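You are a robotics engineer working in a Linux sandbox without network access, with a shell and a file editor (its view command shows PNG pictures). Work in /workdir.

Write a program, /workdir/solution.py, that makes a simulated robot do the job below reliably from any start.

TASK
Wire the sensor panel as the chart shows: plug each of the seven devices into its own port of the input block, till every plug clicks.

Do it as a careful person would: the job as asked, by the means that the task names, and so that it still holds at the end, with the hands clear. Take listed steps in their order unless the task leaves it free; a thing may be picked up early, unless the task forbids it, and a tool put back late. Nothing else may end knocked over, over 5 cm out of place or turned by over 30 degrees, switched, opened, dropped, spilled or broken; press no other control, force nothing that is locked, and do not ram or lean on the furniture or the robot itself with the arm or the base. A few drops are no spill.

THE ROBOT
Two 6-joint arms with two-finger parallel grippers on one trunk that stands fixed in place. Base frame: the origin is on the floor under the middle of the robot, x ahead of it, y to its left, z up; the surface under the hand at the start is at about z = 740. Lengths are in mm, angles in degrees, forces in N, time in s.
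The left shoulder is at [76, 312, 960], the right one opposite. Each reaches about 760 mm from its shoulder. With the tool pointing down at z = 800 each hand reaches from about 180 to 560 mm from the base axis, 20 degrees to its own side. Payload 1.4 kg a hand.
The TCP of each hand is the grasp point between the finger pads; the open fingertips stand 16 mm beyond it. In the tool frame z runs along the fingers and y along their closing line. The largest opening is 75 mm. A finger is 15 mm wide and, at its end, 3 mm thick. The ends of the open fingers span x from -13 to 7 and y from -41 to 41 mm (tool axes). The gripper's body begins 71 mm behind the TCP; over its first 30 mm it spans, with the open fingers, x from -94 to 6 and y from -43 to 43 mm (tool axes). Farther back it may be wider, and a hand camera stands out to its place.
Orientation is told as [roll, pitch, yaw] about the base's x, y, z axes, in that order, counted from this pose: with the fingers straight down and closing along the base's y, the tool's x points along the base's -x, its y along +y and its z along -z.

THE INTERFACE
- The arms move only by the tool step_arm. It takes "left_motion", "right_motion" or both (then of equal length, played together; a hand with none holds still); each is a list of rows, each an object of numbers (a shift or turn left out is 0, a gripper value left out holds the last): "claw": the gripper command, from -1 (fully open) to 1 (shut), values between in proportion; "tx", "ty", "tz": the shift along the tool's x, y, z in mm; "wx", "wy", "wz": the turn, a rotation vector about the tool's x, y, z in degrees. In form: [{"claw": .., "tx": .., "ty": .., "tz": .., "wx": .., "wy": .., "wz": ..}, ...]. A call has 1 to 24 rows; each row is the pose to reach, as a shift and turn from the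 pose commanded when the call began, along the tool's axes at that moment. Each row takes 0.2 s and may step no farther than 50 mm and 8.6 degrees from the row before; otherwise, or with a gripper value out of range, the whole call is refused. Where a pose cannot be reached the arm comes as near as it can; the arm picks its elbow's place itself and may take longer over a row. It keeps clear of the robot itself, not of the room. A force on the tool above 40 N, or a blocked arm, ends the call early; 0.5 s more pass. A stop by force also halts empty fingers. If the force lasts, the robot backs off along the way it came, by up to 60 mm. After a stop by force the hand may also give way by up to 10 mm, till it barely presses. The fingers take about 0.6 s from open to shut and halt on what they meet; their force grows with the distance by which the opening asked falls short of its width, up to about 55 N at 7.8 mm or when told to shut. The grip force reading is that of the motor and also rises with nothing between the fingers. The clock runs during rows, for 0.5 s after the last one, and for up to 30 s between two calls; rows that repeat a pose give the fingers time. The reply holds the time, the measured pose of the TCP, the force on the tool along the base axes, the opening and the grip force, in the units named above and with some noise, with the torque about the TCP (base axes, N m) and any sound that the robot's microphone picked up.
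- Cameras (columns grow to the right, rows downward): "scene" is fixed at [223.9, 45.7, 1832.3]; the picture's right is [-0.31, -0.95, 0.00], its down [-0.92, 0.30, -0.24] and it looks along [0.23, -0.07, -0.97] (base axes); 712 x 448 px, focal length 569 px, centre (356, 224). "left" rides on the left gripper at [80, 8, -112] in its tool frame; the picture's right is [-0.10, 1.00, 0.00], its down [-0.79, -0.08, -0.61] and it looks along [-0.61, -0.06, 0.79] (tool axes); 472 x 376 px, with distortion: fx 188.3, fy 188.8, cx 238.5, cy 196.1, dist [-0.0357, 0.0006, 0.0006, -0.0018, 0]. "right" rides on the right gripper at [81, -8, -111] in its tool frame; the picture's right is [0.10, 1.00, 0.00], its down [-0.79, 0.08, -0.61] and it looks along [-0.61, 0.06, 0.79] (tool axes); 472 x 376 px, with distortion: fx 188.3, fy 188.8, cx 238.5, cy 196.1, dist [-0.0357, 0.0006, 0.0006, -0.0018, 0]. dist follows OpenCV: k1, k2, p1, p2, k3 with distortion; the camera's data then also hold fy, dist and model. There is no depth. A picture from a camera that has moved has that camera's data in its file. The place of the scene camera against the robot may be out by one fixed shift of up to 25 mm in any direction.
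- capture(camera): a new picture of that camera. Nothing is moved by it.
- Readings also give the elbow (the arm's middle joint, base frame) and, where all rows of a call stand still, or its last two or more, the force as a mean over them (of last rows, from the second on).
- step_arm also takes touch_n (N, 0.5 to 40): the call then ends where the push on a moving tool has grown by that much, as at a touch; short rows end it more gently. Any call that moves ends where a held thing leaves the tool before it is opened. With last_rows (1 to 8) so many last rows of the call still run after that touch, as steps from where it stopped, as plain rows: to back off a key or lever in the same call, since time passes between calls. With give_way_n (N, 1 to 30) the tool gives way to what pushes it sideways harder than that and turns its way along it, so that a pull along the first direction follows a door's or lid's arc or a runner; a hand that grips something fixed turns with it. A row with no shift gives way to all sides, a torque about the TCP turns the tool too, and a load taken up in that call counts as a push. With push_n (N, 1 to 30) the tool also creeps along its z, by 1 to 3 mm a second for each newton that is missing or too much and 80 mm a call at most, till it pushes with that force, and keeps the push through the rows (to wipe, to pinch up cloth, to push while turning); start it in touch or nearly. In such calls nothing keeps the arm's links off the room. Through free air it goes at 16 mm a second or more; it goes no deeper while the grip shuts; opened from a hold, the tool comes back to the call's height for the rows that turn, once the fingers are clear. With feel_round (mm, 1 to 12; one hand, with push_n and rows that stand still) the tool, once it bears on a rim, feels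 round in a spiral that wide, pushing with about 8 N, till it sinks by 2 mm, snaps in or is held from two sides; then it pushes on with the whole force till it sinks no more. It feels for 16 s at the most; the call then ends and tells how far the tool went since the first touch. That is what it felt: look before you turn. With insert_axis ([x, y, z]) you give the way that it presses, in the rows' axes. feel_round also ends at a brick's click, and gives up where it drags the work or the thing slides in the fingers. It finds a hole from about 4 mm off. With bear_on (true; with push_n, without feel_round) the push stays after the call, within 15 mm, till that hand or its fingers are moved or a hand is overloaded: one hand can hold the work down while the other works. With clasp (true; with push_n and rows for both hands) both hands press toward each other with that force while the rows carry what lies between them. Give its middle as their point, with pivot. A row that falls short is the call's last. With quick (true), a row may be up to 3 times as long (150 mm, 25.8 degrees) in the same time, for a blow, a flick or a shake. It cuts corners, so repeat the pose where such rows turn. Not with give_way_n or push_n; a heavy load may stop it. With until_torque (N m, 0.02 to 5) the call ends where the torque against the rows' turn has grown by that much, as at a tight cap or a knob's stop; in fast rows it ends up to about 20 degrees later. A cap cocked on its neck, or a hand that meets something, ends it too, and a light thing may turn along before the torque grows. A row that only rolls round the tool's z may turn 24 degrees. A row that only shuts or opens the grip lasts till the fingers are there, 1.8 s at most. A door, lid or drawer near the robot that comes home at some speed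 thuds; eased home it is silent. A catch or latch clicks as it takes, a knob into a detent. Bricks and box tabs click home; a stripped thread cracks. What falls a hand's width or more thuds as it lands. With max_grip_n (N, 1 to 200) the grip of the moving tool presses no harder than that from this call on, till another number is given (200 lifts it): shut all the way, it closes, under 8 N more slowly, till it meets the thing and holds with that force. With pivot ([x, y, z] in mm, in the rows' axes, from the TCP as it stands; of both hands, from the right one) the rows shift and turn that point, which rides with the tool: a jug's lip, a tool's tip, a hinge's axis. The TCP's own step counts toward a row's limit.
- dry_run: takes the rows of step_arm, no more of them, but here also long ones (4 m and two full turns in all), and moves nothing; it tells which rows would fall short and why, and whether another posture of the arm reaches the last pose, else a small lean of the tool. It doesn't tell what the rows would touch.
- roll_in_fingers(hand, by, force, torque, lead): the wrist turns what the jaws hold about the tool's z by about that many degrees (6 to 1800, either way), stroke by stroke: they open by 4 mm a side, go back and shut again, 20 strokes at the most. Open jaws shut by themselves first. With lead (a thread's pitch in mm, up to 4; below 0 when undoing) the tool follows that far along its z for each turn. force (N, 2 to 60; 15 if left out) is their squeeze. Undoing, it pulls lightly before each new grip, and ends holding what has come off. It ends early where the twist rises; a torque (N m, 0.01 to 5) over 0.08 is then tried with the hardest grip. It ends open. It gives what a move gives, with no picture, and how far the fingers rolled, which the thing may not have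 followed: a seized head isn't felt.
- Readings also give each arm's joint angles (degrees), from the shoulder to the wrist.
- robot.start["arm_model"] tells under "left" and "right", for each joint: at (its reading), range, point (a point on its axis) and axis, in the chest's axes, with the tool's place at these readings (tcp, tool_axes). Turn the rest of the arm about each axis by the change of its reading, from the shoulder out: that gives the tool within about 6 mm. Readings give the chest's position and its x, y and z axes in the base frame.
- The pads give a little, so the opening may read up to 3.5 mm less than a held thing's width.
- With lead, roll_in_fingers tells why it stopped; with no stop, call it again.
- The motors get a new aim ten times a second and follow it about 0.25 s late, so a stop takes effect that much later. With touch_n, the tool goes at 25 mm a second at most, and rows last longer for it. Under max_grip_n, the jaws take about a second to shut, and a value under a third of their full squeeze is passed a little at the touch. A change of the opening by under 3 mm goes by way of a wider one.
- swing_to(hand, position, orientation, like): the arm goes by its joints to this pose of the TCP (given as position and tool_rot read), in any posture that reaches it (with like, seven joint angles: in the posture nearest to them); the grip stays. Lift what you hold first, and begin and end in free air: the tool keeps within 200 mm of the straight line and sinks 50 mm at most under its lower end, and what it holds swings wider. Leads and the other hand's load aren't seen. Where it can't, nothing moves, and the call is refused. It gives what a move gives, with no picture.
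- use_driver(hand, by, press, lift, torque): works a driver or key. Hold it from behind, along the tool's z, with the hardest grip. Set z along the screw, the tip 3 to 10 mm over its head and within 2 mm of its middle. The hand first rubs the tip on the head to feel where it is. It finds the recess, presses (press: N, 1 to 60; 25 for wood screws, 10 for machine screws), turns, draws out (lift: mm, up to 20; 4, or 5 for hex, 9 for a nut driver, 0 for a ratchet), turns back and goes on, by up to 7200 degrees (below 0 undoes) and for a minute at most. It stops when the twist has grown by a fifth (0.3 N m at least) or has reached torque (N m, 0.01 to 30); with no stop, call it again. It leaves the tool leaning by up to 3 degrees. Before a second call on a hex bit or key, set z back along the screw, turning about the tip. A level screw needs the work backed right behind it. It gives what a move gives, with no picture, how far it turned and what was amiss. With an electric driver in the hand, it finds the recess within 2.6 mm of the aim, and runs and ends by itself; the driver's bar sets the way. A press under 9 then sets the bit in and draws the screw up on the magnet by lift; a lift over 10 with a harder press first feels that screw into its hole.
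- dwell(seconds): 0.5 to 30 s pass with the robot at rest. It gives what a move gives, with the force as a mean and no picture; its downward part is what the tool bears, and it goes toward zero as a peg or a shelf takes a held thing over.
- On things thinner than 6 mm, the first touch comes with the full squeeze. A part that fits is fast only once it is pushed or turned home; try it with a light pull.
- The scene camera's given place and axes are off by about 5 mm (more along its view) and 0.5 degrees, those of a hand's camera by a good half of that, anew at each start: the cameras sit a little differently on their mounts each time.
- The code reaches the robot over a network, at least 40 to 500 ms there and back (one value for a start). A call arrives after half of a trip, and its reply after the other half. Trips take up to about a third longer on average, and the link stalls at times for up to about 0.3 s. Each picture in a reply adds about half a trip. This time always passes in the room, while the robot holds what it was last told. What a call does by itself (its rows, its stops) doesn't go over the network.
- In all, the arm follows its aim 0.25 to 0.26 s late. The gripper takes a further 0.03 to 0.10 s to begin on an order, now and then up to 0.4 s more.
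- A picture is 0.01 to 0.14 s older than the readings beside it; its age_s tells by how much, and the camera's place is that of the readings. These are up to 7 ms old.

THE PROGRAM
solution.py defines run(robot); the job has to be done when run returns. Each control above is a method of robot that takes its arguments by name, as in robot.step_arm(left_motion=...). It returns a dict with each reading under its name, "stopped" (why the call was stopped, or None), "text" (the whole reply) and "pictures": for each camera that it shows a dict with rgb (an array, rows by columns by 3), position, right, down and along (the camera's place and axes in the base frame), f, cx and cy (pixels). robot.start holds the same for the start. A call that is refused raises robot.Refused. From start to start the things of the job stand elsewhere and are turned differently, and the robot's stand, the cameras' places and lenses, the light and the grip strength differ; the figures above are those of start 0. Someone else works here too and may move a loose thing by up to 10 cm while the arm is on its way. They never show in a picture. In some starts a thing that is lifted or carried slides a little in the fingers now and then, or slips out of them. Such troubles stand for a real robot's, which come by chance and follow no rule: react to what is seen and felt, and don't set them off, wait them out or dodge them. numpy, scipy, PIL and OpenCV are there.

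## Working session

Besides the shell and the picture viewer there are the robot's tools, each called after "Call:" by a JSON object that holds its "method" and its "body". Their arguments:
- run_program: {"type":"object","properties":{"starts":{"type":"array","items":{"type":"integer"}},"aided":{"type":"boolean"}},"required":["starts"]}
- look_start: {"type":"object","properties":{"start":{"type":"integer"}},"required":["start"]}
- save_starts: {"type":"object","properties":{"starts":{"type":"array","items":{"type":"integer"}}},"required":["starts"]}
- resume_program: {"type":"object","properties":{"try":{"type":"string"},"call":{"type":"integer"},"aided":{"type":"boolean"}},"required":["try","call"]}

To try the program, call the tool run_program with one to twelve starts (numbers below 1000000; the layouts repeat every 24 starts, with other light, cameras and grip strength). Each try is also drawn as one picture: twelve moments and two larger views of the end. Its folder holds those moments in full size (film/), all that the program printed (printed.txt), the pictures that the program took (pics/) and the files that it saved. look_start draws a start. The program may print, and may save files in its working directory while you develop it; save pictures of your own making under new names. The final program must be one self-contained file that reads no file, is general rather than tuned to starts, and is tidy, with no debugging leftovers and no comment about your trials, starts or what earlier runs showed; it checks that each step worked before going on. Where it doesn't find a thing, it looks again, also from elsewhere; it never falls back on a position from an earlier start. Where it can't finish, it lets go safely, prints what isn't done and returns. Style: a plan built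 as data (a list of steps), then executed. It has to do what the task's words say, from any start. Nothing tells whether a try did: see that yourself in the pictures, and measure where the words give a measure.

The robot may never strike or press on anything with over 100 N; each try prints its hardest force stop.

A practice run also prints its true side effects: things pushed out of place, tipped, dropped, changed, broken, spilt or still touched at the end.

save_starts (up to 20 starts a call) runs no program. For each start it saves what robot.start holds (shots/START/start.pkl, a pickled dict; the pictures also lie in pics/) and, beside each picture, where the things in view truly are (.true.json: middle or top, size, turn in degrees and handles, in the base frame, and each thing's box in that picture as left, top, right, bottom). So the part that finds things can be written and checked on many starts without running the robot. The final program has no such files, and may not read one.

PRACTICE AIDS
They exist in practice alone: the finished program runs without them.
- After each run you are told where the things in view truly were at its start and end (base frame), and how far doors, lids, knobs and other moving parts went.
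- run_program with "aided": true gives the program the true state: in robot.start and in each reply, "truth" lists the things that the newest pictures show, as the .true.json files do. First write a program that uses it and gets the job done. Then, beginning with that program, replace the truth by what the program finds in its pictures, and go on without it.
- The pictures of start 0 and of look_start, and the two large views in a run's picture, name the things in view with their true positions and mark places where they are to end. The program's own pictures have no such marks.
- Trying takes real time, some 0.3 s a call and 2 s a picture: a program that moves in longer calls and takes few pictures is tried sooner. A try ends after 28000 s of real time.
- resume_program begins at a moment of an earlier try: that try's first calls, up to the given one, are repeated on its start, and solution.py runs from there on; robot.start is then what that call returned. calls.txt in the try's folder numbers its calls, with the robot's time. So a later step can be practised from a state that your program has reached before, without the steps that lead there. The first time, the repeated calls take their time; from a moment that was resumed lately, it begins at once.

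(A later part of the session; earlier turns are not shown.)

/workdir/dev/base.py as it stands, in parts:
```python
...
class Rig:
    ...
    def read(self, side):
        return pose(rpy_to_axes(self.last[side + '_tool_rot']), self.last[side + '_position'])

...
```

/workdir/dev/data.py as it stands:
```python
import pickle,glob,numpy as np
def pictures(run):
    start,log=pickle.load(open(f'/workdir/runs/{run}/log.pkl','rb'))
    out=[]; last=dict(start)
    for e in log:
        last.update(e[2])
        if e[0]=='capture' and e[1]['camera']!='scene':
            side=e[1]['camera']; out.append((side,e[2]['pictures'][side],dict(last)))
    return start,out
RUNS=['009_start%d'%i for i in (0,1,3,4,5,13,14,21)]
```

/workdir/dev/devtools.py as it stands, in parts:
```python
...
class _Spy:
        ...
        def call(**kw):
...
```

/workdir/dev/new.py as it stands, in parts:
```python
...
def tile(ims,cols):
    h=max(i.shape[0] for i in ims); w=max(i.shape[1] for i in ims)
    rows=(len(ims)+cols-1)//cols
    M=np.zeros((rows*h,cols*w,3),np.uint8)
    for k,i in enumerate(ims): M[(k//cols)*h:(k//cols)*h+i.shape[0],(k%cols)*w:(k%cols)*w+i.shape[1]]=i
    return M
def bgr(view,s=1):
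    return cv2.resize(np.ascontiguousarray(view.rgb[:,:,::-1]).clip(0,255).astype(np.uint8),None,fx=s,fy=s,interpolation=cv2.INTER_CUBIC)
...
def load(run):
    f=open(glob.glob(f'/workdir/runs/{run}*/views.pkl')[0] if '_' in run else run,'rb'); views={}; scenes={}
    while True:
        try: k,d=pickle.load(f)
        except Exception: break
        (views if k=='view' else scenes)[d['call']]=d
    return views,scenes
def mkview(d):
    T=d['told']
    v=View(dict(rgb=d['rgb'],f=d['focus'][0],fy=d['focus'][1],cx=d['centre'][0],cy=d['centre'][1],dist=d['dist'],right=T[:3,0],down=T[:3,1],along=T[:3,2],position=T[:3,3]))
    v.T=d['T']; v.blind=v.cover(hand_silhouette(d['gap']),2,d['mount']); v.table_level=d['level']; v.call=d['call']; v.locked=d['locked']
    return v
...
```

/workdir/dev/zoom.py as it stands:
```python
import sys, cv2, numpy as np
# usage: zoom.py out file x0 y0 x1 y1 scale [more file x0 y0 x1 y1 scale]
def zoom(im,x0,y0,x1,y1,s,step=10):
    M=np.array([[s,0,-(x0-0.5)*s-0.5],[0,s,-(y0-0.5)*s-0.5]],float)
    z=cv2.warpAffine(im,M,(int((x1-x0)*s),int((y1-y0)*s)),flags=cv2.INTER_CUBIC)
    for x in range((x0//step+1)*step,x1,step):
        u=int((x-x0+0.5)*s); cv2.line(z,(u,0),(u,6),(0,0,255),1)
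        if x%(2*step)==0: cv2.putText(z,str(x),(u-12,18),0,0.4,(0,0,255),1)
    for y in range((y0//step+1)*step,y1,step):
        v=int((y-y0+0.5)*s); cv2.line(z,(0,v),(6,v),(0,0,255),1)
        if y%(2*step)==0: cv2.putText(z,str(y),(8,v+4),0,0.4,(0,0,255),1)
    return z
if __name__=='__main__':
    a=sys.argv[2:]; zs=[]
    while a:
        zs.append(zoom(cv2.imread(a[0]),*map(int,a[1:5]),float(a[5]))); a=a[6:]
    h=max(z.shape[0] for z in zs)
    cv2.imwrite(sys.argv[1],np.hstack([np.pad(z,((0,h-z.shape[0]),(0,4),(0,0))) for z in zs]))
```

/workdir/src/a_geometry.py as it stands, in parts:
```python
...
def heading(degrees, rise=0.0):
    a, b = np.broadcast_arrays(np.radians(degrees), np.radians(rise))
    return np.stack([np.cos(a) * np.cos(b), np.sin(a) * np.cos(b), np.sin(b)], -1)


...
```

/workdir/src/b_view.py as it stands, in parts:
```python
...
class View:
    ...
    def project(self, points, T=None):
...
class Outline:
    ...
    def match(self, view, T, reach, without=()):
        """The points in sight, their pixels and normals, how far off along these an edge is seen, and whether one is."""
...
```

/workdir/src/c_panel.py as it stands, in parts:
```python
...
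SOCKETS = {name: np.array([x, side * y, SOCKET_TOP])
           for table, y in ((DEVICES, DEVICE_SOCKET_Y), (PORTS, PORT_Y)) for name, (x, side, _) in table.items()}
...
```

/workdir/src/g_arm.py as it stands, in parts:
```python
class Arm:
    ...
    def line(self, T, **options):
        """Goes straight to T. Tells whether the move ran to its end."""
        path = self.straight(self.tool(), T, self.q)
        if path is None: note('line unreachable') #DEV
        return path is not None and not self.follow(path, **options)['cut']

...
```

```bash
cd /workdir; cat dev/tr.sh; for s in 0 1 2 3; do echo == $s; grep -E "STEP plug_in|SETBACK" runs/018_start$s/trace.txt | sed 's/=== STEP plug_in//' | cut -c1-80; done
```

```text
#!/bin/bash
# tr.sh run from to [extra exclude regex]
awk -v a=$2 -v b=$3 '{n=substr($1,2)+0} n>=a && n<=b' /workdir/runs/$1/trace.txt | grep -v -E "${4:-look |follow|route cost|yaws}" | sed -E -e 's/ t[0-9]+ c[0-9]+//' -e 's/\(the readings are from.*//' -e 's/  +/ /g' -e 's/\[ /[/g' | cut -c1-${W:-200}
== 0
#22 t35 c6  ['NETWORK', 'NET']
#58 t112 c29  ['NET', 'NETWORK']
#98 t189 c55  ['SUPPLY', '24 V']
#134 t276 c81  ['24 V', 'SUPPLY']
#185 t385 c111  ['BIN B', '1']
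#218 t462 c133  ['1', 'BIN B']
#291 t570 c161 SETBACK 1 the plug does not click
#302 t598 c180 SETBACK 1 no plug can be taken
#312 t632 c196 SETBACK 1 no plug can be taken
#322 t667 c217 SETBACK 1 no plug can be taken
#332 t701 c234 SETBACK 1 no plug can be taken
#334 t715 c234  ['VACUUM', '2']
#372 t794 c253  ['2', 'VACUUM']
#406 t861 c271  ['BIN A', '3']
#438 t936 c295  ['3', 'BIN A']
#446 t957 c311 SETBACK 3 no plug can be taken
#456 t991 c329 SETBACK 3 no plug can be taken
#466 t1022 c345 SETBACK 3 no plug can be taken
#476 t1057 c364 SETBACK 3 no plug can be taken
#487 t1093 c382 SETBACK 3 no plug can be taken
#489 t1108 c382  ['BIN C', '5']
#502 t1142 c400 SETBACK BIN C a finger stands on something
#518 t1191 c424 SETBACK BIN C a finger stands on something
#618 t1396 c452 SETBACK BIN C the plug does not click
#726 t1613 c479 SETBACK BIN C the plug does not click
#829 t1821 c506 SETBACK BIN C the plug does not click
#831 t1827 c509  ['5', 'BIN C']
#831 t1827 c509  ['NEST', '6']
#909 t1948 c531 SETBACK NEST the plug does not click
#990 t2067 c555 SETBACK NEST the plug does not click
#1011 t2112 c572 SETBACK NEST the plug lies awkwardly
#1075 t2212 c587  ['6', 'NEST']
#1093 t2250 c598 SETBACK 6 a finger stands on something
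== 1
#22 t37 c4  ['NETWORK', 'NET']
#39 t84 c21 SETBACK NETWORK the plug lies awkwardly
#70 t163 c45 SETBACK NETWORK the plug is not in the fingers
#104 t240 c64  ['NET', 'NETWORK']
#141 t327 c88  ['SUPPLY', '24 V']
#179 t425 c115  ['24 V', 'SUPPLY']
#249 t554 c146  ['BIN B', '1']
#286 t638 c164  ['1', 'BIN B']
#297 t661 c177 SETBACK 1 no plug can be taken
#310 t698 c192 SETBACK 1 no plug can be taken
#323 t734 c206 SETBACK 1 no plug can be taken
#336 t770 c220 SETBACK 1 no plug can be taken
#349 t806 c233 SETBACK 1 no plug can be taken
#351 t820 c233  ['VACUUM', '2']
#389 t903 c251  ['2', 'VACUUM']
#426 t978 c268  ['BIN A', '3']
#462 t1067 c289  ['3', 'BIN A']
#572 t1283 c318 SETBACK 3 the plug does not click
#588 t1324 c337 SETBACK 3 no plug can be taken
#601 t1361 c350 SETBACK 3 no plug can be taken
#614 t1396 c364 SETBACK 3 no plug can be taken
#627 t1433 c378 SETBACK 3 no plug can be taken
#629 t1448 c378  ['BIN C', '5']
#732 t1662 c398 SETBACK BIN C the plug does not click
#773 t1761 c415  ['5', 'BIN C']
#784 t1786 c427 SETBACK 5 no plug can be taken
#797 t1821 c441 SETBACK 5 no plug can be taken
#810 t1857 c455 SETBACK 5 no plug can be taken
#823 t1893 c471 SETBACK 5 no plug can be taken
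#836 t1932 c485 SETBACK 5 no plug can be taken
#838 t1947 c485  ['NEST', '6']
#901 t2068 c506  ['6', 'NEST']
#992 t2224 c532 SETBACK 6 the plug does not click
#1005 t2250 c548 SETBACK 6 no plug can be taken
#1018 t2288 c564 SETBACK 6 no plug can be taken
#1031 t2326 c579 SETBACK 6 no plug can be taken
#1044 t2362 c589 SETBACK 6 no plug can be taken
== 2
#22 t39 c7  ['NETWORK', 'NET']
#58 t129 c27  ['NET', 'NETWORK']
#93 t210 c53  ['SUPPLY', '24 V']
#113 t265 c77 SETBACK SUPPLY the plug lies awkwardly
#126 t297 c94 SETBACK SUPPLY no plug can be taken
#137 t330 c111 SETBACK SUPPLY no plug can be taken
#148 t365 c126 SETBACK SUPPLY no plug can be taken
#159 t399 c142 SETBACK SUPPLY no plug can be taken
#161 t417 c142  ['24 V', 'SUPPLY']
#161 t417 c142  ['BIN B', '1']
#198 t504 c164  ['1', 'BIN B']
#219 t553 c181 SETBACK 1 the plug lies awkwardly
#258 t635 c200  ['VACUUM', '2']
#294 t725 c226  ['2', 'VACUUM']
#312 t777 c250 SETBACK 2 a finger stands on something
#350 t865 c276  ['BIN A', '3']
#386 t951 c298  ['3', 'BIN A']
#480 t1122 c322 SETBACK 3 the plug does not click
#493 t1150 c335 SETBACK 3 no plug can be taken
#506 t1184 c347 SETBACK 3 no plug can be taken
#519 t1220 c360 SETBACK 3 no plug can be taken
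#532 t1256 c373 SETBACK 3 no plug can be taken
#534 t1270 c373  ['BIN C', '5']
#551 t1322 c397 SETBACK BIN C a finger stands on something
#573 t1382 c421 SETBACK BIN C the plug is not in the fingers
#614 t1476 c443  ['5', 'BIN C']
#625 t1500 c456 SETBACK 5 no plug can be taken
#638 t1536 c469 SETBACK 5 no plug can be taken
#674 t1621 c486  ['NEST', '6']
#710 t1699 c501  ['6', 'NEST']
#730 t1747 c519 SETBACK 6 the plug lies awkwardly
#745 t1775 c538 SETBACK 6 no plug can be taken
#758 t1816 c563 SETBACK 6 no plug can be taken
== 3
#22 t37 c8  ['NETWORK', 'NET']
#67 t121 c28  ['NET', 'NETWORK']
#103 t193 c51  ['SUPPLY', '24 V']
#122 t246 c73 SETBACK SUPPLY the plug lies awkwardly
#139 t305 c99 SETBACK SUPPLY the plug is not where it was
#152 t349 c120 SETBACK SUPPLY the plug is not where it was
#168 t402 c143 SETBACK SUPPLY the plug is not where it was
#182 t453 c166 SETBACK SUPPLY the plug is not where it was
#184 t457 c166  ['24 V', 'SUPPLY']
#184 t457 c166  ['BIN B', '1']
#219 t536 c186  ['1', 'BIN B']
#254 t604 c204  ['VACUUM', '2']
#291 t694 c231  ['2', 'VACUUM']
#330 t782 c263  ['BIN A', '3']
#370 t865 c284  ['3', 'BIN A']
#390 t910 c300 SETBACK 3 a finger stands on something
#457 t1028 c322  ['BIN C', '5']
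#507 t1132 c344  ['5', 'BIN C']
#612 t1312 c366 SETBACK 5 the plug does not click
#625 t1335 c381 SETBACK 5 no plug can be taken
#649 t1400 c400 SETBACK 5 the cable is not in the fingers
#662 t1426 c413 SETBACK 5 no plug can be taken
#675 t1459 c425 SETBACK 5 no plug can be taken
#677 t1472 c426  ['NEST', '6']
#712 t1558 c453  ['6', 'NEST']
#733 t1613 c480 SETBACK 6 the plug lies awkwardly
#758 t1668 c501 SETBACK 6 the plug lies awkwardly
#773 t1696 c521 SETBACK 6 no plug can be taken
#786 t1738 c546 SETBACK 6 no plug can be taken
```

View /workdir/runs/018_start3/film.png

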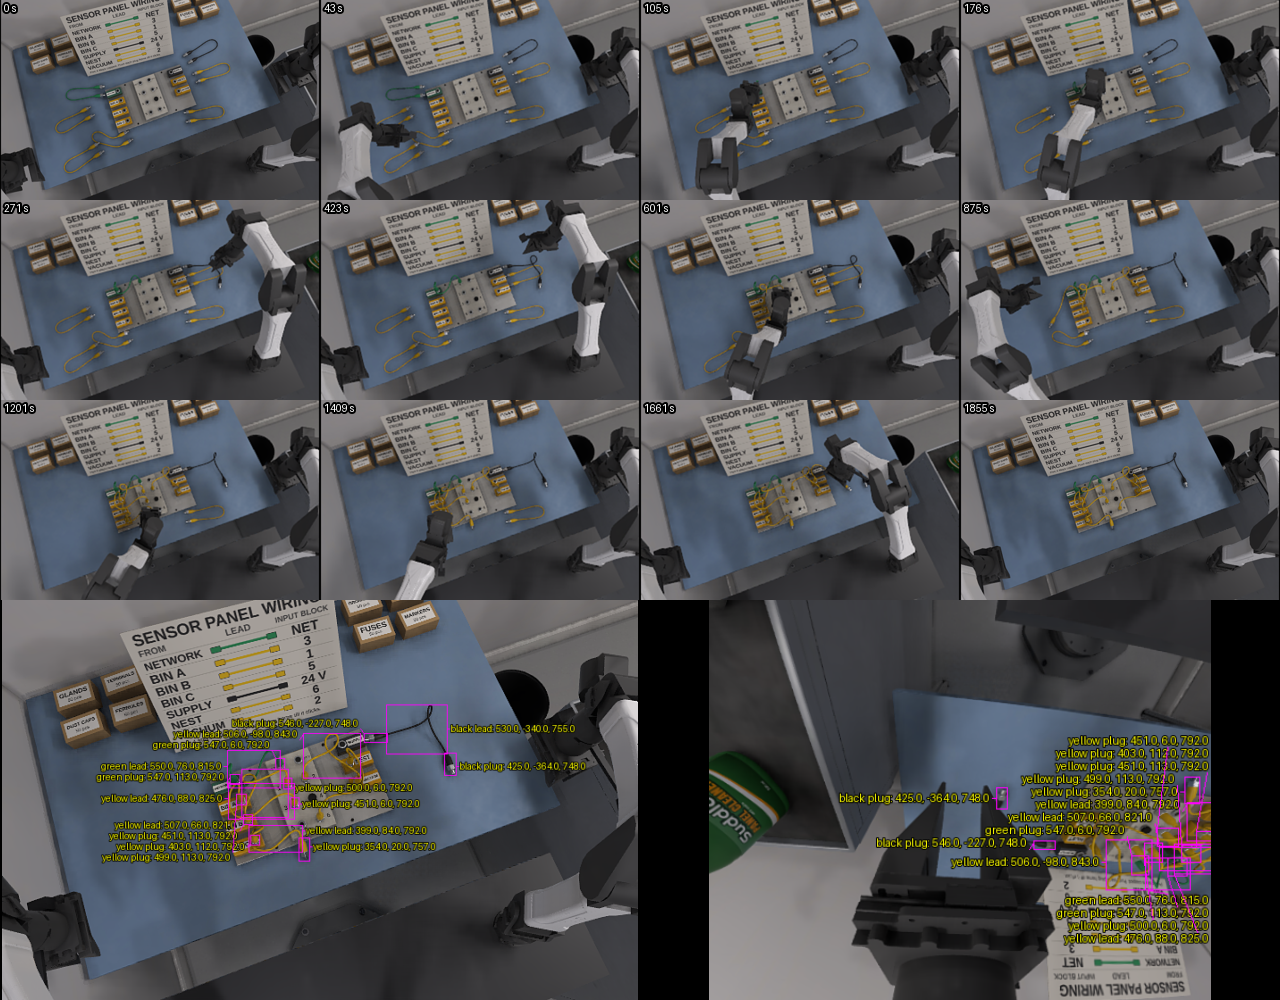

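```bash
cd /workdir; for s in 0 1 2 3; do stat -c '%y %n' runs/018_start$s/trace.txt; ls runs/018_start$s/pics | wc -l; ls -l --time-style=full-iso runs/018_start$s/pics | sed -n 2p; done; W=170 dev/tr.sh 018_start0 218 312 "look |follow|route cost|settle|call "
```

```text
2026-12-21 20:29:09.426551491 +0000 runs/018_start0/trace.txt
722
-rw-r--r-- 1 agent agent    276 1970-01-01 00:00:00.000000000 +0000 000_left.json
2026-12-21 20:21:42.394536084 +0000 runs/018_start1/trace.txt
656
-rw-r--r-- 1 agent agent    277 1970-01-01 00:00:00.000000000 +0000 000_left.json
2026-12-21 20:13:50.530519822 +0000 runs/018_start2/trace.txt
542
-rw-r--r-- 1 agent agent    276 1970-01-01 00:00:00.000000000 +0000 000_left.json
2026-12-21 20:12:29.474517028 +0000 runs/018_start3/trace.txt
534
-rw-r--r-- 1 agent agent    275 1970-01-01 00:00:00.000000000 +0000 000_left.json
#218 === STEP plug_in ['1', 'BIN B']
#226 survey [(0, 'y', 0.81, -86, 279, 8, -114, 0), (1, 'y', 0.81, -137, 301, 8, -127, 0), (2, 'y', 0.6, -3, 306, 9, 101, -4), (3, 'y', 0.7, -42, 256, 8, -156, 0), (4, 'y'
#226 choices True [(([-40., 312.]), ([63., -16., 10., 32.]), 5.0)]
#228 refit [0.03 -0.24 0. ] 0 0 0.82 0.64
#230 refit [0.59 0.07 0. ] -2 0 0.68 0.68
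#233 at grip, tool off [-0.5 -0.8 2.8]
#233 held back 33.3 deep -5.2 side -0.1 lean 63
#236 hold gap 14.0 slide 0.4 score 0.49 tip [27.6 0. 31.1]
#236 yaws [(-20, 0.0), (-25, 0.0), (-15, 0.0), (-30, 0.0), (-10, 0.0), (-5, 0.1)]
#239 hold gap 14.0 slide -1.1 score 0.3 tip [26.6 0. 30.6]
#244 before 1 yaw -20.0 ahead -2.5 tip [-6.1 1.8 1.7]
#246 lowered tip [5.8 -0. -0.5] axis [0.04 -0.01 -1. ]
#248 hold gap 14.0 slide 0.0 score 0.29 tip [26.7 0. 30.6]
#250 before 1 yaw -20.0 ahead -6 tip [-6.8 -0.1 2.8]
#252 lowered tip [2.7 -1.4 1. ] axis [0.04 -0.01 -1. ]
#253 pressed 18 1 F [-5.0, 3.4, 14.3] tip [1.5 0.5 -4.4] False
#254 pressed 27 1 F [-2.0, 0.4, 1.0] tip [4.9 0.3 -7.7] False
#256 pulled, rise 1.2
#260 hold gap 14.0 slide 0.5 score 0.3 tip [27.1 0. 30.8]
#262 before 1 yaw -20.0 ahead 1 tip [-0.4 0.2 2.5]
#264 lowered tip [5.3 0.4 -2. ] axis [0.02 0. -1. ]
#266 hold gap 14.0 slide -0.1 score 0.28 tip [27. 0. 30.7]
#271 before 1 yaw -20.0 ahead -2.5 tip [-4.9 0.9 2.9]
#273 lowered tip [4.7 -1.6 0.2] axis [0.04 -0.01 -1. ]
#275 hold gap 14.0 slide 0.2 score 0.3 tip [27.1 0. 30.8]
#280 before 1 yaw -20.0 ahead -9 tip [-9. 0.5 6.1]
#282 lowered tip [-5. -0.3 -0.7] axis [0.02 -0. -1. ]
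#284 hold gap 14.0 slide -1.5 score 0.29 tip [25.8 0. 30.1]
#288 before 1 yaw -20.0 ahead 4 tip [3.1 -0.5 3.8]
#290 lowered tip [8.3 0.5 -1. ] axis [0.02 -0.01 -1. ]
#291 SETBACK 1 the plug does not click
#302 survey [(0, 'y', 0.72, -120, 228, 12, 167, -10), (1, 'y', 0.7, -116, 256, 8, 163, 0), (2, 'y', 0.56, 36, 47, 37, -147, 4), (3, 'y', 0.42, -75, 205, 14, 129, -18), (4
#302 choices True []
#302 choices False []
#302 SETBACK 1 no plug can be taken
#312 survey [(0, 'y', 0.73, -120, 228, 12, 167, -11), (1, 'y', 0.57, 36, 47, 37, -146, 3), (2, 'y', 0.7, -116, 256, 8, 163, 0), (3, 'y', 0.4, -75, 206, 14, 128, -18)] {(0
#312 choices True []
#312 choices False []
#312 SETBACK 1 no plug can be taken
```

```bash
cd /workdir; cat dev/show.py dev/crop.py dev/new.py; for s in 0 1 2 3; do echo == $s; grep -E "STEP plug_in|SETBACK|held back|hold gap|lowered|pressed|pulled|choices True \[\(|at grip" runs/018_start$s/trace.txt | sed -E -e 's/ t[0-9]+ c[0-9]+//' -e 's/  +/ /g' -e 's/\[ /[/g' > tmp/s$s.txt; done; wc tmp/s?.txt
```

```text
# show.py run scale cols call...   (call may be sN for the survey ending at N)
exec(open('/workdir/dev/new.py').read())
run,s,cols=sys.argv[1],float(sys.argv[2]),int(sys.argv[3])
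views,scenes=load(run); ims=[]
for a in sys.argv[4:]:
    sc=scenes[int(a[1:])] if a[0]=='s' else None
    for c in (sc['views'] if sc else [int(a)]):
        v=mkview(views[c]); im=bgr(v,s)
        if im.mean()<70: im=np.clip(im*(70/im.mean()),0,255).astype(np.uint8)
        if sc:
            for i,p in enumerate(sc['plugs']):
                draw_plug(im,v,Plug(*p),s); cv2.putText(im,str(i),tuple((v.project(p[1]+8*p[2])*s).astype(int).tolist()),0,0.45,(255,255,255),1)
            for P in sc['cables']: draw_path(im,v,P,s)
            for P in sc['arches'].values(): draw_path(im,v,P[::2],s,(255,255,0))
        im=im[:int(300*s)]
        cv2.putText(im,str(c),(4,16),0,0.55,(0,255,255),2); ims.append(im)
cv2.imwrite('/workdir/tmp/a.png',tile(ims,cols))
# crop.py run scale cols x0 y0 x1 y1 call...
exec(open('/workdir/dev/new.py').read())
run,s,cols=sys.argv[1],float(sys.argv[2]),int(sys.argv[3]); x0,y0,x1,y1=map(int,sys.argv[4:8])
views,scenes=load(run); ims=[]
for a in sys.argv[8:]:
    v=mkview(views[int(a)]); im=bgr(v,s)[int(y0*s):int(y1*s),int(x0*s):int(x1*s)].copy()
    if im.mean()<80: im=np.clip(im*(80/im.mean()),0,255).astype(np.uint8)
    cv2.putText(im,a,(4,16),0,0.55,(0,255,255),2); ims.append(im)
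cv2.imwrite('/workdir/tmp/a.png',tile(ims,cols))
import glob,os,sys,pickle,time
sys.path.insert(0,'/workdir/dev')
for _f in sorted(glob.glob('/workdir/src/*.py')):
    exec(compile(open(_f).read(),_f,'exec'))
from data import *
from zoom import zoom
np.set_printoptions(precision=2,suppress=True,linewidth=200)
def tile(ims,cols):
    h=max(i.shape[0] for i in ims); w=max(i.shape[1] for i in ims)
    rows=(len(ims)+cols-1)//cols
    M=np.zeros((rows*h,cols*w,3),np.uint8)
    for k,i in enumerate(ims): M[(k//cols)*h:(k//cols)*h+i.shape[0],(k%cols)*w:(k%cols)*w+i.shape[1]]=i
    return M
def bgr(view,s=1):
    return cv2.resize(np.ascontiguousarray(view.rgb[:,:,::-1]).clip(0,255).astype(np.uint8),None,fx=s,fy=s,interpolation=cv2.INTER_CUBIC)
def overlay(view,M,T,s=2,without=()):
    im=bgr(view,s)
    idx,uv,n,off,found=M.match(view,T,2,without)
    for p,o,f in zip(uv,off,found):
        cv2.circle(im,tuple(((p+0.5)*s-0.5).round().astype(int)),1,(0,255,0) if f and abs(o)<0.8 else (0,0,255),-1)
    return im
def reading_of(rep,side):
    return pose(Rotation.from_euler('xyz',rep[side+'_tool_rot'],degrees=True).as_matrix()@DOWN_POSE,rep[side+'_position'])
def load(run):
    f=open(glob.glob(f'/workdir/runs/{run}*/views.pkl')[0] if '_' in run else run,'rb'); views={}; scenes={}
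    while True:
        try: k,d=pickle.load(f)
        except Exception: break
        (views if k=='view' else scenes)[d['call']]=d
    return views,scenes
def mkview(d):
    T=d['told']
    v=View(dict(rgb=d['rgb'],f=d['focus'][0],fy=d['focus'][1],cx=d['centre'][0],cy=d['centre'][1],dist=d['dist'],right=T[:3,0],down=T[:3,1],along=T[:3,2],position=T[:3,3]))
    v.T=d['T']; v.blind=v.cover(hand_silhouette(d['gap']),2,d['mount']); v.table_level=d['level']; v.call=d['call']; v.locked=d['locked']
    return v
def mkarm(sc):
    a=Arm.__new__(Arm); vars(a).update(sc['arm']); a.chain=Chain.__new__(Chain); vars(a.chain).update(sc['chain']); return a
def draw_plug(im,v,p,s,col=(0,0,255)):
    toward=v.T[:3,3]-p.at(30); side=unit(np.cross(p.axis,toward))
    b=np.array([0,10.9,11,21.9,22,40,54]); r=plug_radius(b)
    P=np.vstack([p.at(b)+r[:,None]*side,(p.at(b)-r[:,None]*side)[::-1]])
    cv2.polylines(im,[np.round(((v.project(P)+.5)*s-.5)*8).astype(np.int32)],True,col,1,cv2.LINE_AA,3)
def draw_path(im,v,P,s,col=(255,0,255)):
    for u in v.project(P): cv2.circle(im,tuple(np.round((u+.5)*s-.5).astype(int).tolist()),1,col,-1)
def note(*a): pass
def keep(*a): pass
== 0
== 1
== 2
== 3
  323  3445 17611 tmp/s0.txt
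  247  2615 13304 tmp/s1.txt
  170  1735  8862 tmp/s2.txt
  189  1992 10300 tmp/s3.txt
  929  9787 50077 total
```

```bash
cd /workdir; cat > dev/sum.py <<'EOF'
# sum.py RUNPREFIX : one line per attempt
import sys,re,glob
def nums(s): return [float(x) for x in re.findall(r'-?\d+\.?\d*(?:e-?\d+)?',s)]
for d in sorted(glob.glob(f'/workdir/runs/{sys.argv[1]}*')):
    print('==',d.split('/')[-1]); line=''; step=''; last=None; rep=0
    def flush(end):
        global line,last,rep
        out=f'{step} {line}{end}'
        if not line and out==last: return
        last=out; print(out); line=''
    for l in open(d+'/trace.txt'):
        m=re.match(r'#(\d+) t\d+ c\d+ +(.*)',l)
        if not m: continue
        c,t=m.groups()
        if t.startswith('=== STEP'):
            if line: flush('OK')
            step=re.findall(r"'([^']*)'",t); step=step[0] if step else ''
        elif t.startswith('SETBACK'): flush('!! '+t[8+len(step)+1:])
        elif t.startswith('chosen'): line+='g'+re.sub(r'[\s.]+',' ',t[6:]).replace('[ ','[').replace(' ]',']')+' '
        elif t.startswith('at grip'): line+=f'#{c} z{nums(t)[-1]:.0f} '
        elif t.startswith('held back'): n=nums(t); line+=f'b{n[0]:.0f} d{n[1]:.0f} s{n[2]:.0f} l{n[3]:.0f} '
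        elif t.startswith('hold gap'):
            n=nums(t)
            if line.count('h')<2: line+=f'h{n[0]:.0f}/{n[1]:.0f}/{n[2]:.2f} '
        elif t.startswith('before'): y=nums(t[t.index('yaw'):]); line+=(f'y{y[0]:.0f} #{c}' if '(' not in line else '')
        elif t.startswith('lowered'): n=nums(t); line+=f'({n[0]:.0f},{n[1]:.0f},{n[2]:.0f})'
        elif t.startswith('pressed'): line+='C' if t.endswith('True') else 'p'
        elif t.startswith('pulled'): line+=f'^{nums(t)[0]:.0f} '
    if line: flush('OK')
EOF
python3 dev/sum.py 018
```

```text
== 018_start0
NETWORK #35 z1 b35 d1 s0 l59 h14/1/0.35 h14/-1/0.21 y-30 #44(1,4,-1)(-2,-0,-4)C^1 OK
NET #73 z3 b36 d1 s-3 l57 h14/2/0.55 h14/-0/0.31 y-20 #83(4,-2,-1)(-1,0,-1)C^1 OK
SUPPLY #117 z3 b35 d-4 s3 l59 h14/2/0.59 h14/0/0.60 y20 #126(1,-0,-2)C^1 OK
24 V #151 z0 b30 d2 s-1 l55 h14/-0/0.50 h14/-0/0.48 y20 #160(2,1,-0)ppp^1 (-1,-0,1)ppC^1 OK
BIN B #200 z2 b34 d-3 s-1 l62 h14/1/0.45 h14/-1/0.34 y-20 #210(2,-0,-5)C^0 OK
1 #233 z3 b33 d-5 s-0 l63 h14/0/0.49 h14/-1/0.30 y-20 #244(6,-0,-0)(3,-1,1)pp^1 (5,0,-2)(5,-2,0)(-5,-0,-1)(8,0,-1)!! the plug does not click
1 !! no plug can be taken
VACUUM #352 z3 b35 d-1 s-2 l58 h14/1/0.43 h14/-0/0.33 y20 #364(1,-0,-4)C^-0 OK
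2 #390 z3 b32 d-0 s1 l63 h14/-0/0.52 h14/-0/0.33 y20 #398(1,-0,-3)C^0 OK
BIN A #420 z2 b32 d-0 s1 l63 h14/-0/0.48 h14/-1/0.28 y-65 #430(-0,1,-3)C^0 OK
3 !! no plug can be taken
BIN C #502 z9 !! a finger stands on something
BIN C #518 z11 !! a finger stands on something
BIN C #534 z2 b33 d-2 s1 l63 h14/5/0.53 h14/5/-0.06 y-20 #545(-1,1,-10)ppp^10 (-5,1,-10)ppp^1 (2,-0,-11)ppp^7 (-2,0,-12)ppp^7 (-8,1,-10)ppp^2 (4,-0,-9)ppp^7 !! the plug does not click
BIN C #637 z2 b29 d-0 s-2 l59 h14/1/0.31 h14/-7/-0.02 y-20 #649(-1,1,-8)ppp^7 (-5,1,-11)ppp^6 (2,0,-11)ppp^7 (-2,-2,-11)ppp^8 (-9,-0,-12)ppp^1 (4,-1,-10)ppp^7 !! the plug does not click
BIN C #743 z3 b34 d-1 s4 l59 h15/2/0.31 h14/-10/0.04 y-20 #754(0,-1,-9)ppp^3 (-5,-0,-11)ppp^1 (2,-2,-12)ppp^6 (-2,0,-11)ppp^1 (-8,-1,-11)ppp^2 (4,-1,-12)ppp^7 !! the plug does not click
NEST #849 z3 b35 d-1 s-3 l58 h14/0/0.44 h14/-1/0.31 y55 #861(3,-4,-1)(0,-3,1)ppp^10 (9,-3,0)(3,-5,0)(-2,-5,1)(5,-2,0)!! the plug does not click
NEST #928 z1 b33 d2 s1 l56 h14/4/0.45 h14/-1/0.42 y60 #940(3,-5,1)(-0,-6,2)(4,0,-1)(4,0,-0)ppp^1 (-12,0,-3)(9,-4,1)!! the plug does not click
NEST #1008 z1 b34 d2 s-1 l85 h14/0/0.34 !! the plug lies awkwardly
NEST #1031 z2 b33 d-0 s-2 l63 h14/2/0.37 h14/-1/0.29 y55 #1043(2,-4,0)(-0,-4,1)(6,-3,1)(2,0,-1)pC^0 OK
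6 #1093 z8 !! a finger stands on something
6 #1113 z2 b32 d-2 s0 l59 h14/2/0.52 h14/-0/0.36 y5 #1124(4,2,-0)(2,1,0)pC^-0 OK
== 018_start1
NETWORK #36 z0 b30 d-3 s-1 l85 h15/0/0.50 !! the plug lies awkwardly
NETWORK #62 z-1 b21 d3 s6 l59 h15/-6/0.39 h0/14/0.20 !! the plug is not in the fingers
NETWORK #87 z0 b31 d-1 s-0 l58 h14/1/0.38 h14/-0/0.24 y-30 #96(-2,0,-5)C^2 OK
NET #122 z4 b33 d-2 s-1 l63 h14/-0/0.32 h14/-1/0.27 y40 #133(2,1,-4)C^2 OK
SUPPLY #159 z1 b36 d-2 s4 l62 h14/-1/0.59 h14/-2/0.48 y20 #171(1,1,-2)C^1 OK
24 V #198 z0 b31 d1 s2 l55 h14/4/0.58 h14/0/0.57 y20 #209(7,-1,-1)(0,-1,-0)ppp^1 (6,-1,-0)(4,-0,-2)C^0 OK
BIN B #269 z1 b32 d1 s-7 l58 h14/2/0.51 h14/-1/0.35 y-20 #278(1,-0,-5)C^1 OK
1 !! no plug can be taken
VACUUM #369 z2 b34 d0 s-2 l59 h14/1/0.41 h14/-0/0.33 y20 #381(2,-0,-5)C^0 OK
2 #407 z1 b35 d1 s1 l63 h14/0/0.59 h14/-0/0.39 y20 #418(1,-1,-3)C^1 OK
BIN A #443 z1 b33 d-3 s1 l63 h14/1/0.36 h14/-1/0.31 y-60 #454(-1,1,-4)C^1 OK
3 #480 z4 b35 d-0 s-7 l56 h13/1/0.39 h13/-0/0.40 y-20 #491(3,0,-0)ppp^1 (-6,2,-4)ppp^14 (3,-0,-8)ppp^16 (-0,1,-10)ppp^12 (-9,1,-11)ppp^11 (5,2,-13)ppp^1 !! the plug does not click
3 !! no plug can be taken
BIN C #644 z1 b34 d2 s-1 l63 h14/4/0.52 h14/1/0.02 y-20 #656(-1,0,-10)ppp^0 (-5,1,-10)ppp^1 (3,-0,-11)ppp^6 (-1,-0,-10)ppp^7 (-8,1,-10)ppp^5 (5,0,-10)ppp^8 !! the plug does not click
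BIN C #753 z-0 b32 d1 s-0 l59 h14/2/0.45 h14/-1/0.41 y-5 #765(-1,1,-5)C^0 OK
5 !! no plug can be taken
NEST #858 z1 b33 d1 s-2 l58 h14/-0/0.40 h14/-0/0.35 y90 #869(-2,-3,-0)ppp^11 (-7,-1,0)(1,-2,-0)C^1 OK
6 #920 z1 b31 d1 s2 l56 h14/-0/0.34 h14/-1/0.29 y20 #931(5,2,-0)(4,2,0)(6,1,-2)(6,1,-1)(-7,-2,-4)ppp^3 (4,1,-11)ppp^7 !! the plug does not click
6 !! no plug can be taken
== 018_start2
NETWORK #38 z1 b33 d1 s4 l59 h14/-0/0.33 h14/-1/0.26 y-35 #48(-1,1,-0)ppC^0 OK
NET #76 z2 b29 d-0 s3 l55 h14/3/0.30 h14/-1/0.26 y-20 #85(-2,1,-5)C^1 OK
SUPPLY #110 z1 b35 d-4 s1 l105 h14/2/0.39 !! the plug lies awkwardly
SUPPLY !! no plug can be taken
BIN B #179 z2 b31 d-2 s1 l59 h16/-0/0.45 h15/-0/0.38 y-25 #190(1,0,-4)C^0 OK
1 #216 z0 b31 d2 s-2 l85 h14/-0/0.38 !! the plug lies awkwardly
1 #241 z3 b35 d-1 s-1 l56 h14/-0/0.50 h14/0/0.38 y-20 #250(-1,1,-4)C^1 OK
VACUUM #276 z3 b35 d-1 s-0 l59 h15/0/0.45 h14/-1/0.33 y20 #286(1,-0,-4)C^0 OK
2 #312 z10 !! a finger stands on something
2 #332 z6 b32 d-6 s-2 l63 h14/1/0.52 h14/-1/0.37 y20 #342(2,-0,-2)C^-0 OK
BIN A #368 z2 b31 d-3 s1 l59 h15/0/0.28 h14/-0/0.36 y-55 #378(0,0,-5)C^0 OK
3 #404 z6 b34 d-3 s-6 l58 h14/-1/0.33 h14/-0/0.33 y-20 #412(6,1,-1)(2,-1,1)ppp^1 (4,0,-2)(4,0,-1)ppp^1 (-4,-2,-3)ppp^10 (4,-0,-8)ppp^9 !! the plug does not click
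3 !! no plug can be taken
BIN C #551 z8 !! a finger stands on something
BIN C #570 z4 b40 d-6 s-4 l64 h0/8/0.42 !! the plug is not in the fingers
BIN C #593 z4 b32 d-2 s1 l54 h14/3/0.45 h14/-1/0.40 y-20 #606(1,0,-5)C^1 OK
5 !! no plug can be taken
5 #658 z2 b31 d-2 s-4 l62 h14/2/0.35 h14/-1/0.37 y-20 #666(1,0,-5)C^0 OK
NEST #691 z2 b33 d-0 s1 l59 h14/0/0.32 h14/-1/0.33 y90 #702(-0,-1,-3)C^1 OK
6 #727 z1 b35 d1 s0 l85 h14/-0/0.50 !! the plug lies awkwardly
6 !! no plug can be taken
6 #778 z2 b34 d0 s-1 l62 h14/1/0.50 h14/-1/0.27 y-20 #790(-2,1,-2)C^0 OK
== 018_start3
NETWORK #40 z2 b34 d-2 s0 l59 h14/2/0.50 h14/-1/0.29 y-30 #52(5,-1,-2)(-1,-0,-2)C^1 OK
NET #84 z-1 b34 d4 s0 l54 h14/3/0.40 h14/-0/0.33 y-20 #95(1,1,-3)C^1 OK
SUPPLY #119 z1 b36 d-4 s1 l117 h14/3/0.28 !! the plug lies awkwardly
SUPPLY !! the plug is not where it was
BIN B #202 z2 b35 d0 s-0 l59 h14/1/0.51 h14/-1/0.36 y-20 #211(-1,0,-4)C^1 OK
1 #237 z2 b30 d-0 s-2 l63 h14/3/0.46 h14/-1/0.34 y-20 #246(1,0,-3)C^2 OK
VACUUM #272 z4 b34 d-2 s1 l63 h14/1/0.41 h14/-1/0.32 y20 #281(2,0,-5)pC^1 OK
2 #311 z5 b33 d-3 s2 l63 h14/3/0.44 h14/-1/0.36 y20 #322(2,2,-4)C^-0 OK
BIN A #350 z2 b31 d0 s-3 l58 h14/2/0.49 h14/-1/0.28 y-55 #362(-0,0,-4)C^1 OK
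3 #390 z10 !! a finger stands on something
3 #412 z1 b34 d-4 s-2 l64 h14/-0/0.38 h14/-1/0.34 y-20 #423(5,0,-1)(1,-1,1)ppp^1 (-3,0,-8)ppC^2 OK
BIN C #474 z2 b32 d1 s2 l58 h14/1/0.49 h14/-1/0.33 y-20 #485(-1,0,-6)ppp^1 (0,-0,-4)pC^1 OK
5 #525 z2 b30 d-0 s-1 l59 h14/1/0.28 h14/-0/0.31 y-20 #536(5,0,-1)(-1,-2,-1)ppp^11 (1,3,-12)ppp^10 (-1,1,-14)ppp^8 (-7,0,-11)ppp^5 (6,2,-12)ppp^13 !! the plug does not click
5 !! no plug can be taken
5 #647 z4 b88 d2 s9 l71 !! the cable is not in the fingers
5 !! no plug can be taken
NEST #695 z4 b34 d-1 s-0 l59 h14/0/0.33 h14/-0/0.27 y55 #704(0,0,-3)C^0 OK
6 #730 z1 b32 d2 s-1 l80 h14/2/0.50 !! the plug lies awkwardly
6 #755 z2 b32 d1 s-1 l85 h14/2/0.37 !! the plug lies awkwardly
6 !! no plug can be taken
6 #807 z3 b38 d-1 s2 l64 h14/1/0.55 h14/-1/0.30 y20 #817(-0,3,-6)C^1 OK
```

```bash
cd /workdir; W=200 dev/tr.sh 018_start0 518 548 "look |follow|settle"; python3 dev/show.py 018_start0 1 3 s527 537 541 2>&1 | tail -1; python3 - <<'EOF'
exec(open('/workdir/dev/new.py').read())
v,s=load('018_start0'); print([c for c in v if 515<c<550], list(s))
EOF
```

```text
#518 at grip, tool off [3. -0.4 10.6]
#518 SETBACK BIN C a finger stands on something
#522 route cost inf length 0.9
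#522 route cost 5.1 length 2.2
#525 route cost 10.6 length 0.2
#527 survey [(0, 'y', 0.73, -56, 283, 8, 125, 0), (1, 'y', 0.58, 21, 36, 37, -155, 2), (2, 'y', 0.65, -74, 206, 15, 127, -21)] {(0, 'BIN B'): 0.78}
#527 choices True [(([-56., 283.]), ([63., -8., 28., 32.]), 9.9)]
#529 refit [0.08 -0.45 0. ] 0 0 0.83 0.71
#531 refit [-0.46 0.86 0. ] 0 0 0.72 0.72
#534 at grip, tool off [0.1 -1.4 1.8]
#534 held back 32.9 deep -1.8 side 0.6 lean 63
#537 hold gap 14.1 slide 5.0 score 0.53 tip [33. -0. 29.7]
#537 hang for [-56. 309. 8.] 4.4 give 0 [-32. -16. 116. 27. 53. -21.]
#539 yaws [(-20, 0.0), (-25, 0.0), (-15, 0.0), (-30, 0.0), (-10, 0.0), (-35, 0.1)]
#541 hold gap 14.0 slide 4.6 score -0.06 tip [37.2 -0. 31.9]
#545 before BIN C yaw -20.0 ahead -2.5 tip [-1.9 0.5 6.5]
#547 lowered tip [-1.1 0.8 -10.1] axis [0.01 0. -1. ]
#548 pressed 18 1 F [-1.9, 0.7, 11.4] tip [-16.4 8.5 -19.5] False
[518, 522, 525, 527, 529, 531, 534, 537, 541, 543, 547] [28, 66, 108, 145, 192, 226, 302, 312, 322, 332, 344, 383, 413, 446, 456, 466, 476, 487, 495, 511, 527, 629, 734, 841, 920, 1001, 1024, 1086, 1106]
```

```bash
cd /workdir; python3 dev/show.py 018_start0 1 3 s527 537 541
```

```text
(no output)
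```

View /workdir/tmp/a.png

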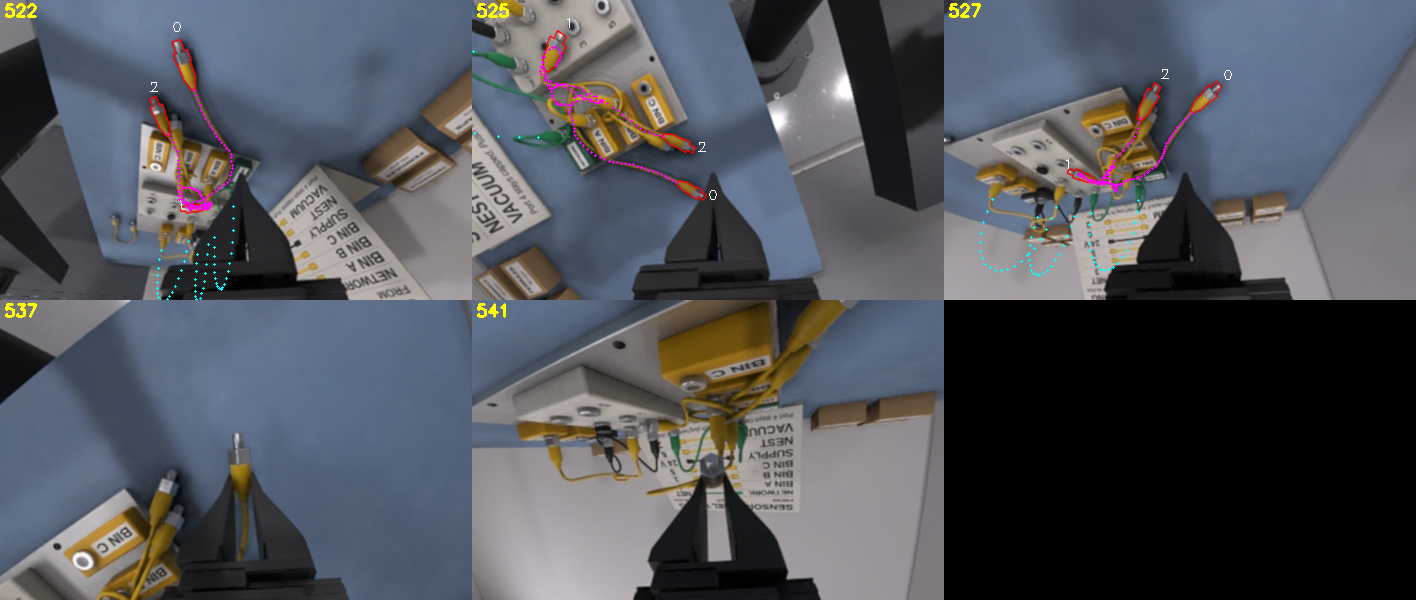

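```bash
cd /workdir; W=220 dev/tr.sh 018_start0 236 256 "xxx"; python3 dev/crop.py 018_start0 2.5 4 160 60 320 220 233 236 239 241 246 252 264 282
```

```text
#236 look left share 0.74 surprise [0.01 0.49 -0.04 0.01 -0.05 -0.08]
#236 hold gap 14.0 slide 0.4 score 0.49 tip [27.6 0. 31.1]
#236 yaws [(-20, 0.0), (-25, 0.0), (-15, 0.0), (-30, 0.0), (-10, 0.0), (-5, 0.1)]
#236 route cost 7.0 length 4.8
#238 follow 1 miss [0.1 -0.2 -1. -2.3 -0.5 0. ] way [-1. 1. -1. 1. -1. -1.] sag [0.02 -0.16 -0.28 0.4 0.02 0.01] stick [0.6 0.9 1. 1.3 1. 1.1] q [31. 31. 127. -34. 100. 7.]
#239 look left share 0.56 surprise [-0.7 1.1 -0.2 0.1 -0.1 -0.1]
#239 hold gap 14.0 slide -1.1 score 0.3 tip [26.6 0. 30.6]
#240 follow 1 miss [-0.1 -0.1 -0.1 -1.7 -0.2 -0.1] way [1. 1. -1. -1. -1. 1.] sag [0.08 -0.22 -0.69 -0.09 -0.22 0.02] stick [0.6 0.9 1.1 1.2 1. 1.1] q [32. 34. 127. -39. 100. 7.]
#241 look left share 0.62 surprise [-0.7 1.6 -0.7 0.1 -0.3 0.1]
#241 settle [-6.5 3.4 -6.6]
#242 follow 1 miss [-0.05 -0.1 -0.04 -0.9 -0.45 -0.08] way [-1. -1. -1. -1. -1. 0.] sag [0.04 -0.26 -0.65 -0.53 -0.3 -0.01] stick [0.6 0.9 1.1 1.3 1. 1.1] q [32. 34. 126. -39. 100. 7.]
#242 settle [-3.9 1.8 -4.7]
#243 follow 1 miss [0.01 -0.07 -0.02 -0.93 -0.32 0.01] way [-0. -1. -0. -1. -1. -1.] sag [0.01 -0.27 -0.6 -0.88 -0.48 -0.04] stick [0.6 0.9 1.1 1.4 1.1 1.1] q [32. 34. 126. -39. 100. 7.]
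#243 settle [-3.7 1.9 -4.5]
#244 follow 1 miss [0.03 -0.05 -0.02 -0.93 -0.08 -0.03] way [0. -1. -0. -1. -1. 0.] sag [0. -0.3 -0.6 -1.2 -0.6 -0. ] stick [0.6 0.9 1.1 1.5 1.1 1.1] q [32. 34. 126. -39. 100. 7.]
#244 settle [-3.6 1.8 -4.3]
#244 before 1 yaw -20.0 ahead -2.5 tip [-6.1 1.8 1.7]
#245 follow 0 miss [0.1 0.5 -0.1 2. -0.3 0.1] way [0. 1. 0. -1. -1. -0.] sag [0. -0.3 -0.5 -1.5 -0.5 -0. ] stick [0.6 0.9 1.1 1.5 1.1 1.1] q [32. 37. 126. -45. 100. 7.]
#246 look left share 0.61 surprise [0.14 0.99 -0.34 -0.13 -0.02 0.06]
#246 lowered tip [5.8 -0. -0.5] axis [0.04 -0.01 -1. ]
#247 follow 0 miss [0.15 -0.26 -0.04 -0.59 0.1 -0.05] way [-0. -1. -0. 1. 1. 0.] sag [0. -0.3 -0.5 -1.5 -0.5 -0. ] stick [0.6 0.9 1.1 1.5 1.1 1.1] q [31. 34. 126. -42. 100. 7.]
#248 look left share 0.57 surprise [-0.4 1.3 0. 0.1 -0.2 0.1]
#248 hold gap 14.0 slide 0.0 score 0.29 tip [26.7 0. 30.6]
#249 follow 1 miss [0.02 -0.33 0.01 0.02 0.27 0.04] way [1. -1. 1. 1. -1. 1.] sag [0. -0.3 -0.5 -1.5 -0.5 -0. ] stick [0.6 0.9 1.1 1.5 1.1 1.1] q [32. 34. 127. -40. 99. 7.]
#250 look left share 0.59 surprise [-0.2 1. -0.4 -0. -0.1 0.1]
#250 settle [-0.8 -0.1 -3.2]
#250 before 1 yaw -20.0 ahead -6 tip [-6.8 -0.1 2.8]
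#251 follow 0 miss [0.1 0.7 0.2 1.4 -0.1 -0. ] way [0. 1. 1. -1. 1. -1.] sag [0. -0.4 -0.5 -1.3 -0.4 -0. ] stick [0.6 1. 1.1 1.5 1.1 1.1] q [32. 36. 127. -46. 100. 7.]
#252 look left share 0.67 surprise [0.27 0.6 -0.61 -0.13 0.03 -0.03]
#252 lowered tip [2.7 -1.4 1. ] axis [0.04 -0.01 -1. ]
#253 pressed 18 1 F [-5.0, 3.4, 14.3] tip [1.5 0.5 -4.4] False
#254 call step_arm left F [-2.0, 0.4, 1.0] gap 14.0 ['stopped in row 10 (left hand): the arm was blocked; the commanded pose is now the measured one']
#254 pressed 27 1 F [-2.0, 0.4, 1.0] tip [4.9 0.3 -7.7] False
#256 pulled, rise 1.2
```

View /workdir/tmp/a.png

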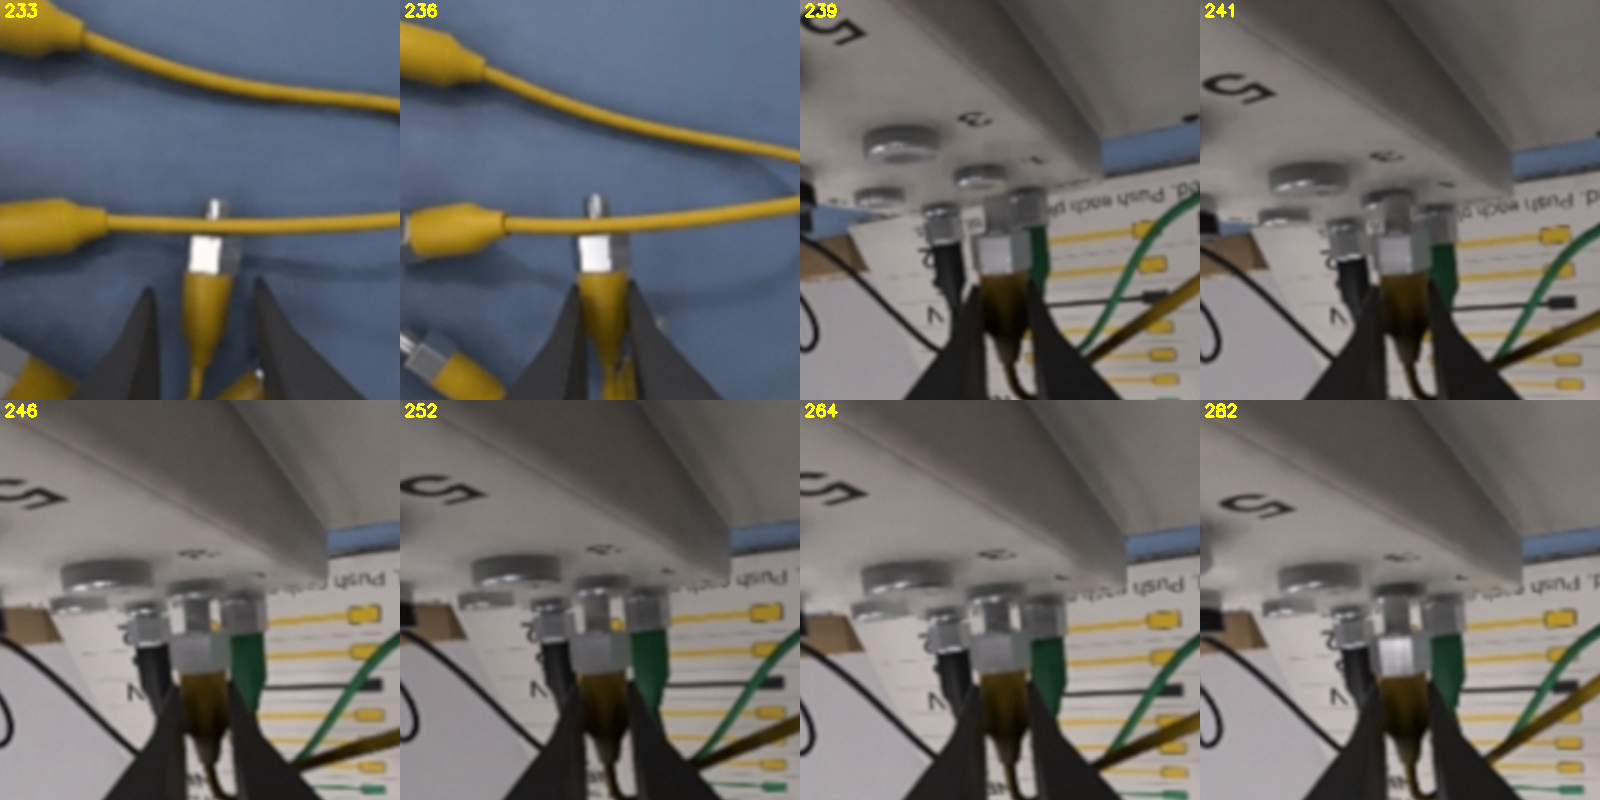

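```bash
cd /workdir; cat > dev/ov.py <<'EOF'
# ov.py run scale cols x0 y0 x1 y1 call...  with the sockets drawn
exec(open('/workdir/dev/new.py').read())
run,s,cols=sys.argv[1],float(sys.argv[2]),int(sys.argv[3]); x0,y0,x1,y1=map(int,sys.argv[4:8])
views,scenes=load(run); ims=[]
for a in sys.argv[8:]:
    v=mkview(views[int(a)]); im=bgr(v,s)
    if im.mean()<80: im=np.clip(im*(80/im.mean()),0,255).astype(np.uint8)
    for name,c in SOCKETS.items():
        if (c-v.T[:3,3])@v.T[:3,2]<20: continue
        P=c+8.5*heading(np.arange(0,360,30)); uv=(v.project(P)+.5)*s-.5
        cv2.polylines(im,[np.round(uv*8).astype(np.int32)],True,(0,0,255),1,cv2.LINE_AA,3)
        cv2.putText(im,name,tuple((uv.mean(0)+[-5,-12]).astype(int).tolist()),0,0.4,(0,255,0),1)
    im=im[int(y0*s):int(y1*s),int(x0*s):int(x1*s)].copy()
    cv2.putText(im,a,(4,16),0,0.55,(0,255,255),2); ims.append(im); print(a,v.T[:3,3])
cv2.imwrite('/workdir/tmp/a.png',tile(ims,cols))
EOF
python3 dev/ov.py 018_start0 3 2 100 60 340 190 239 246
```

```text
239 [-129.91   86.38   69.41]
246 [-112.84   75.57   45.72]
```

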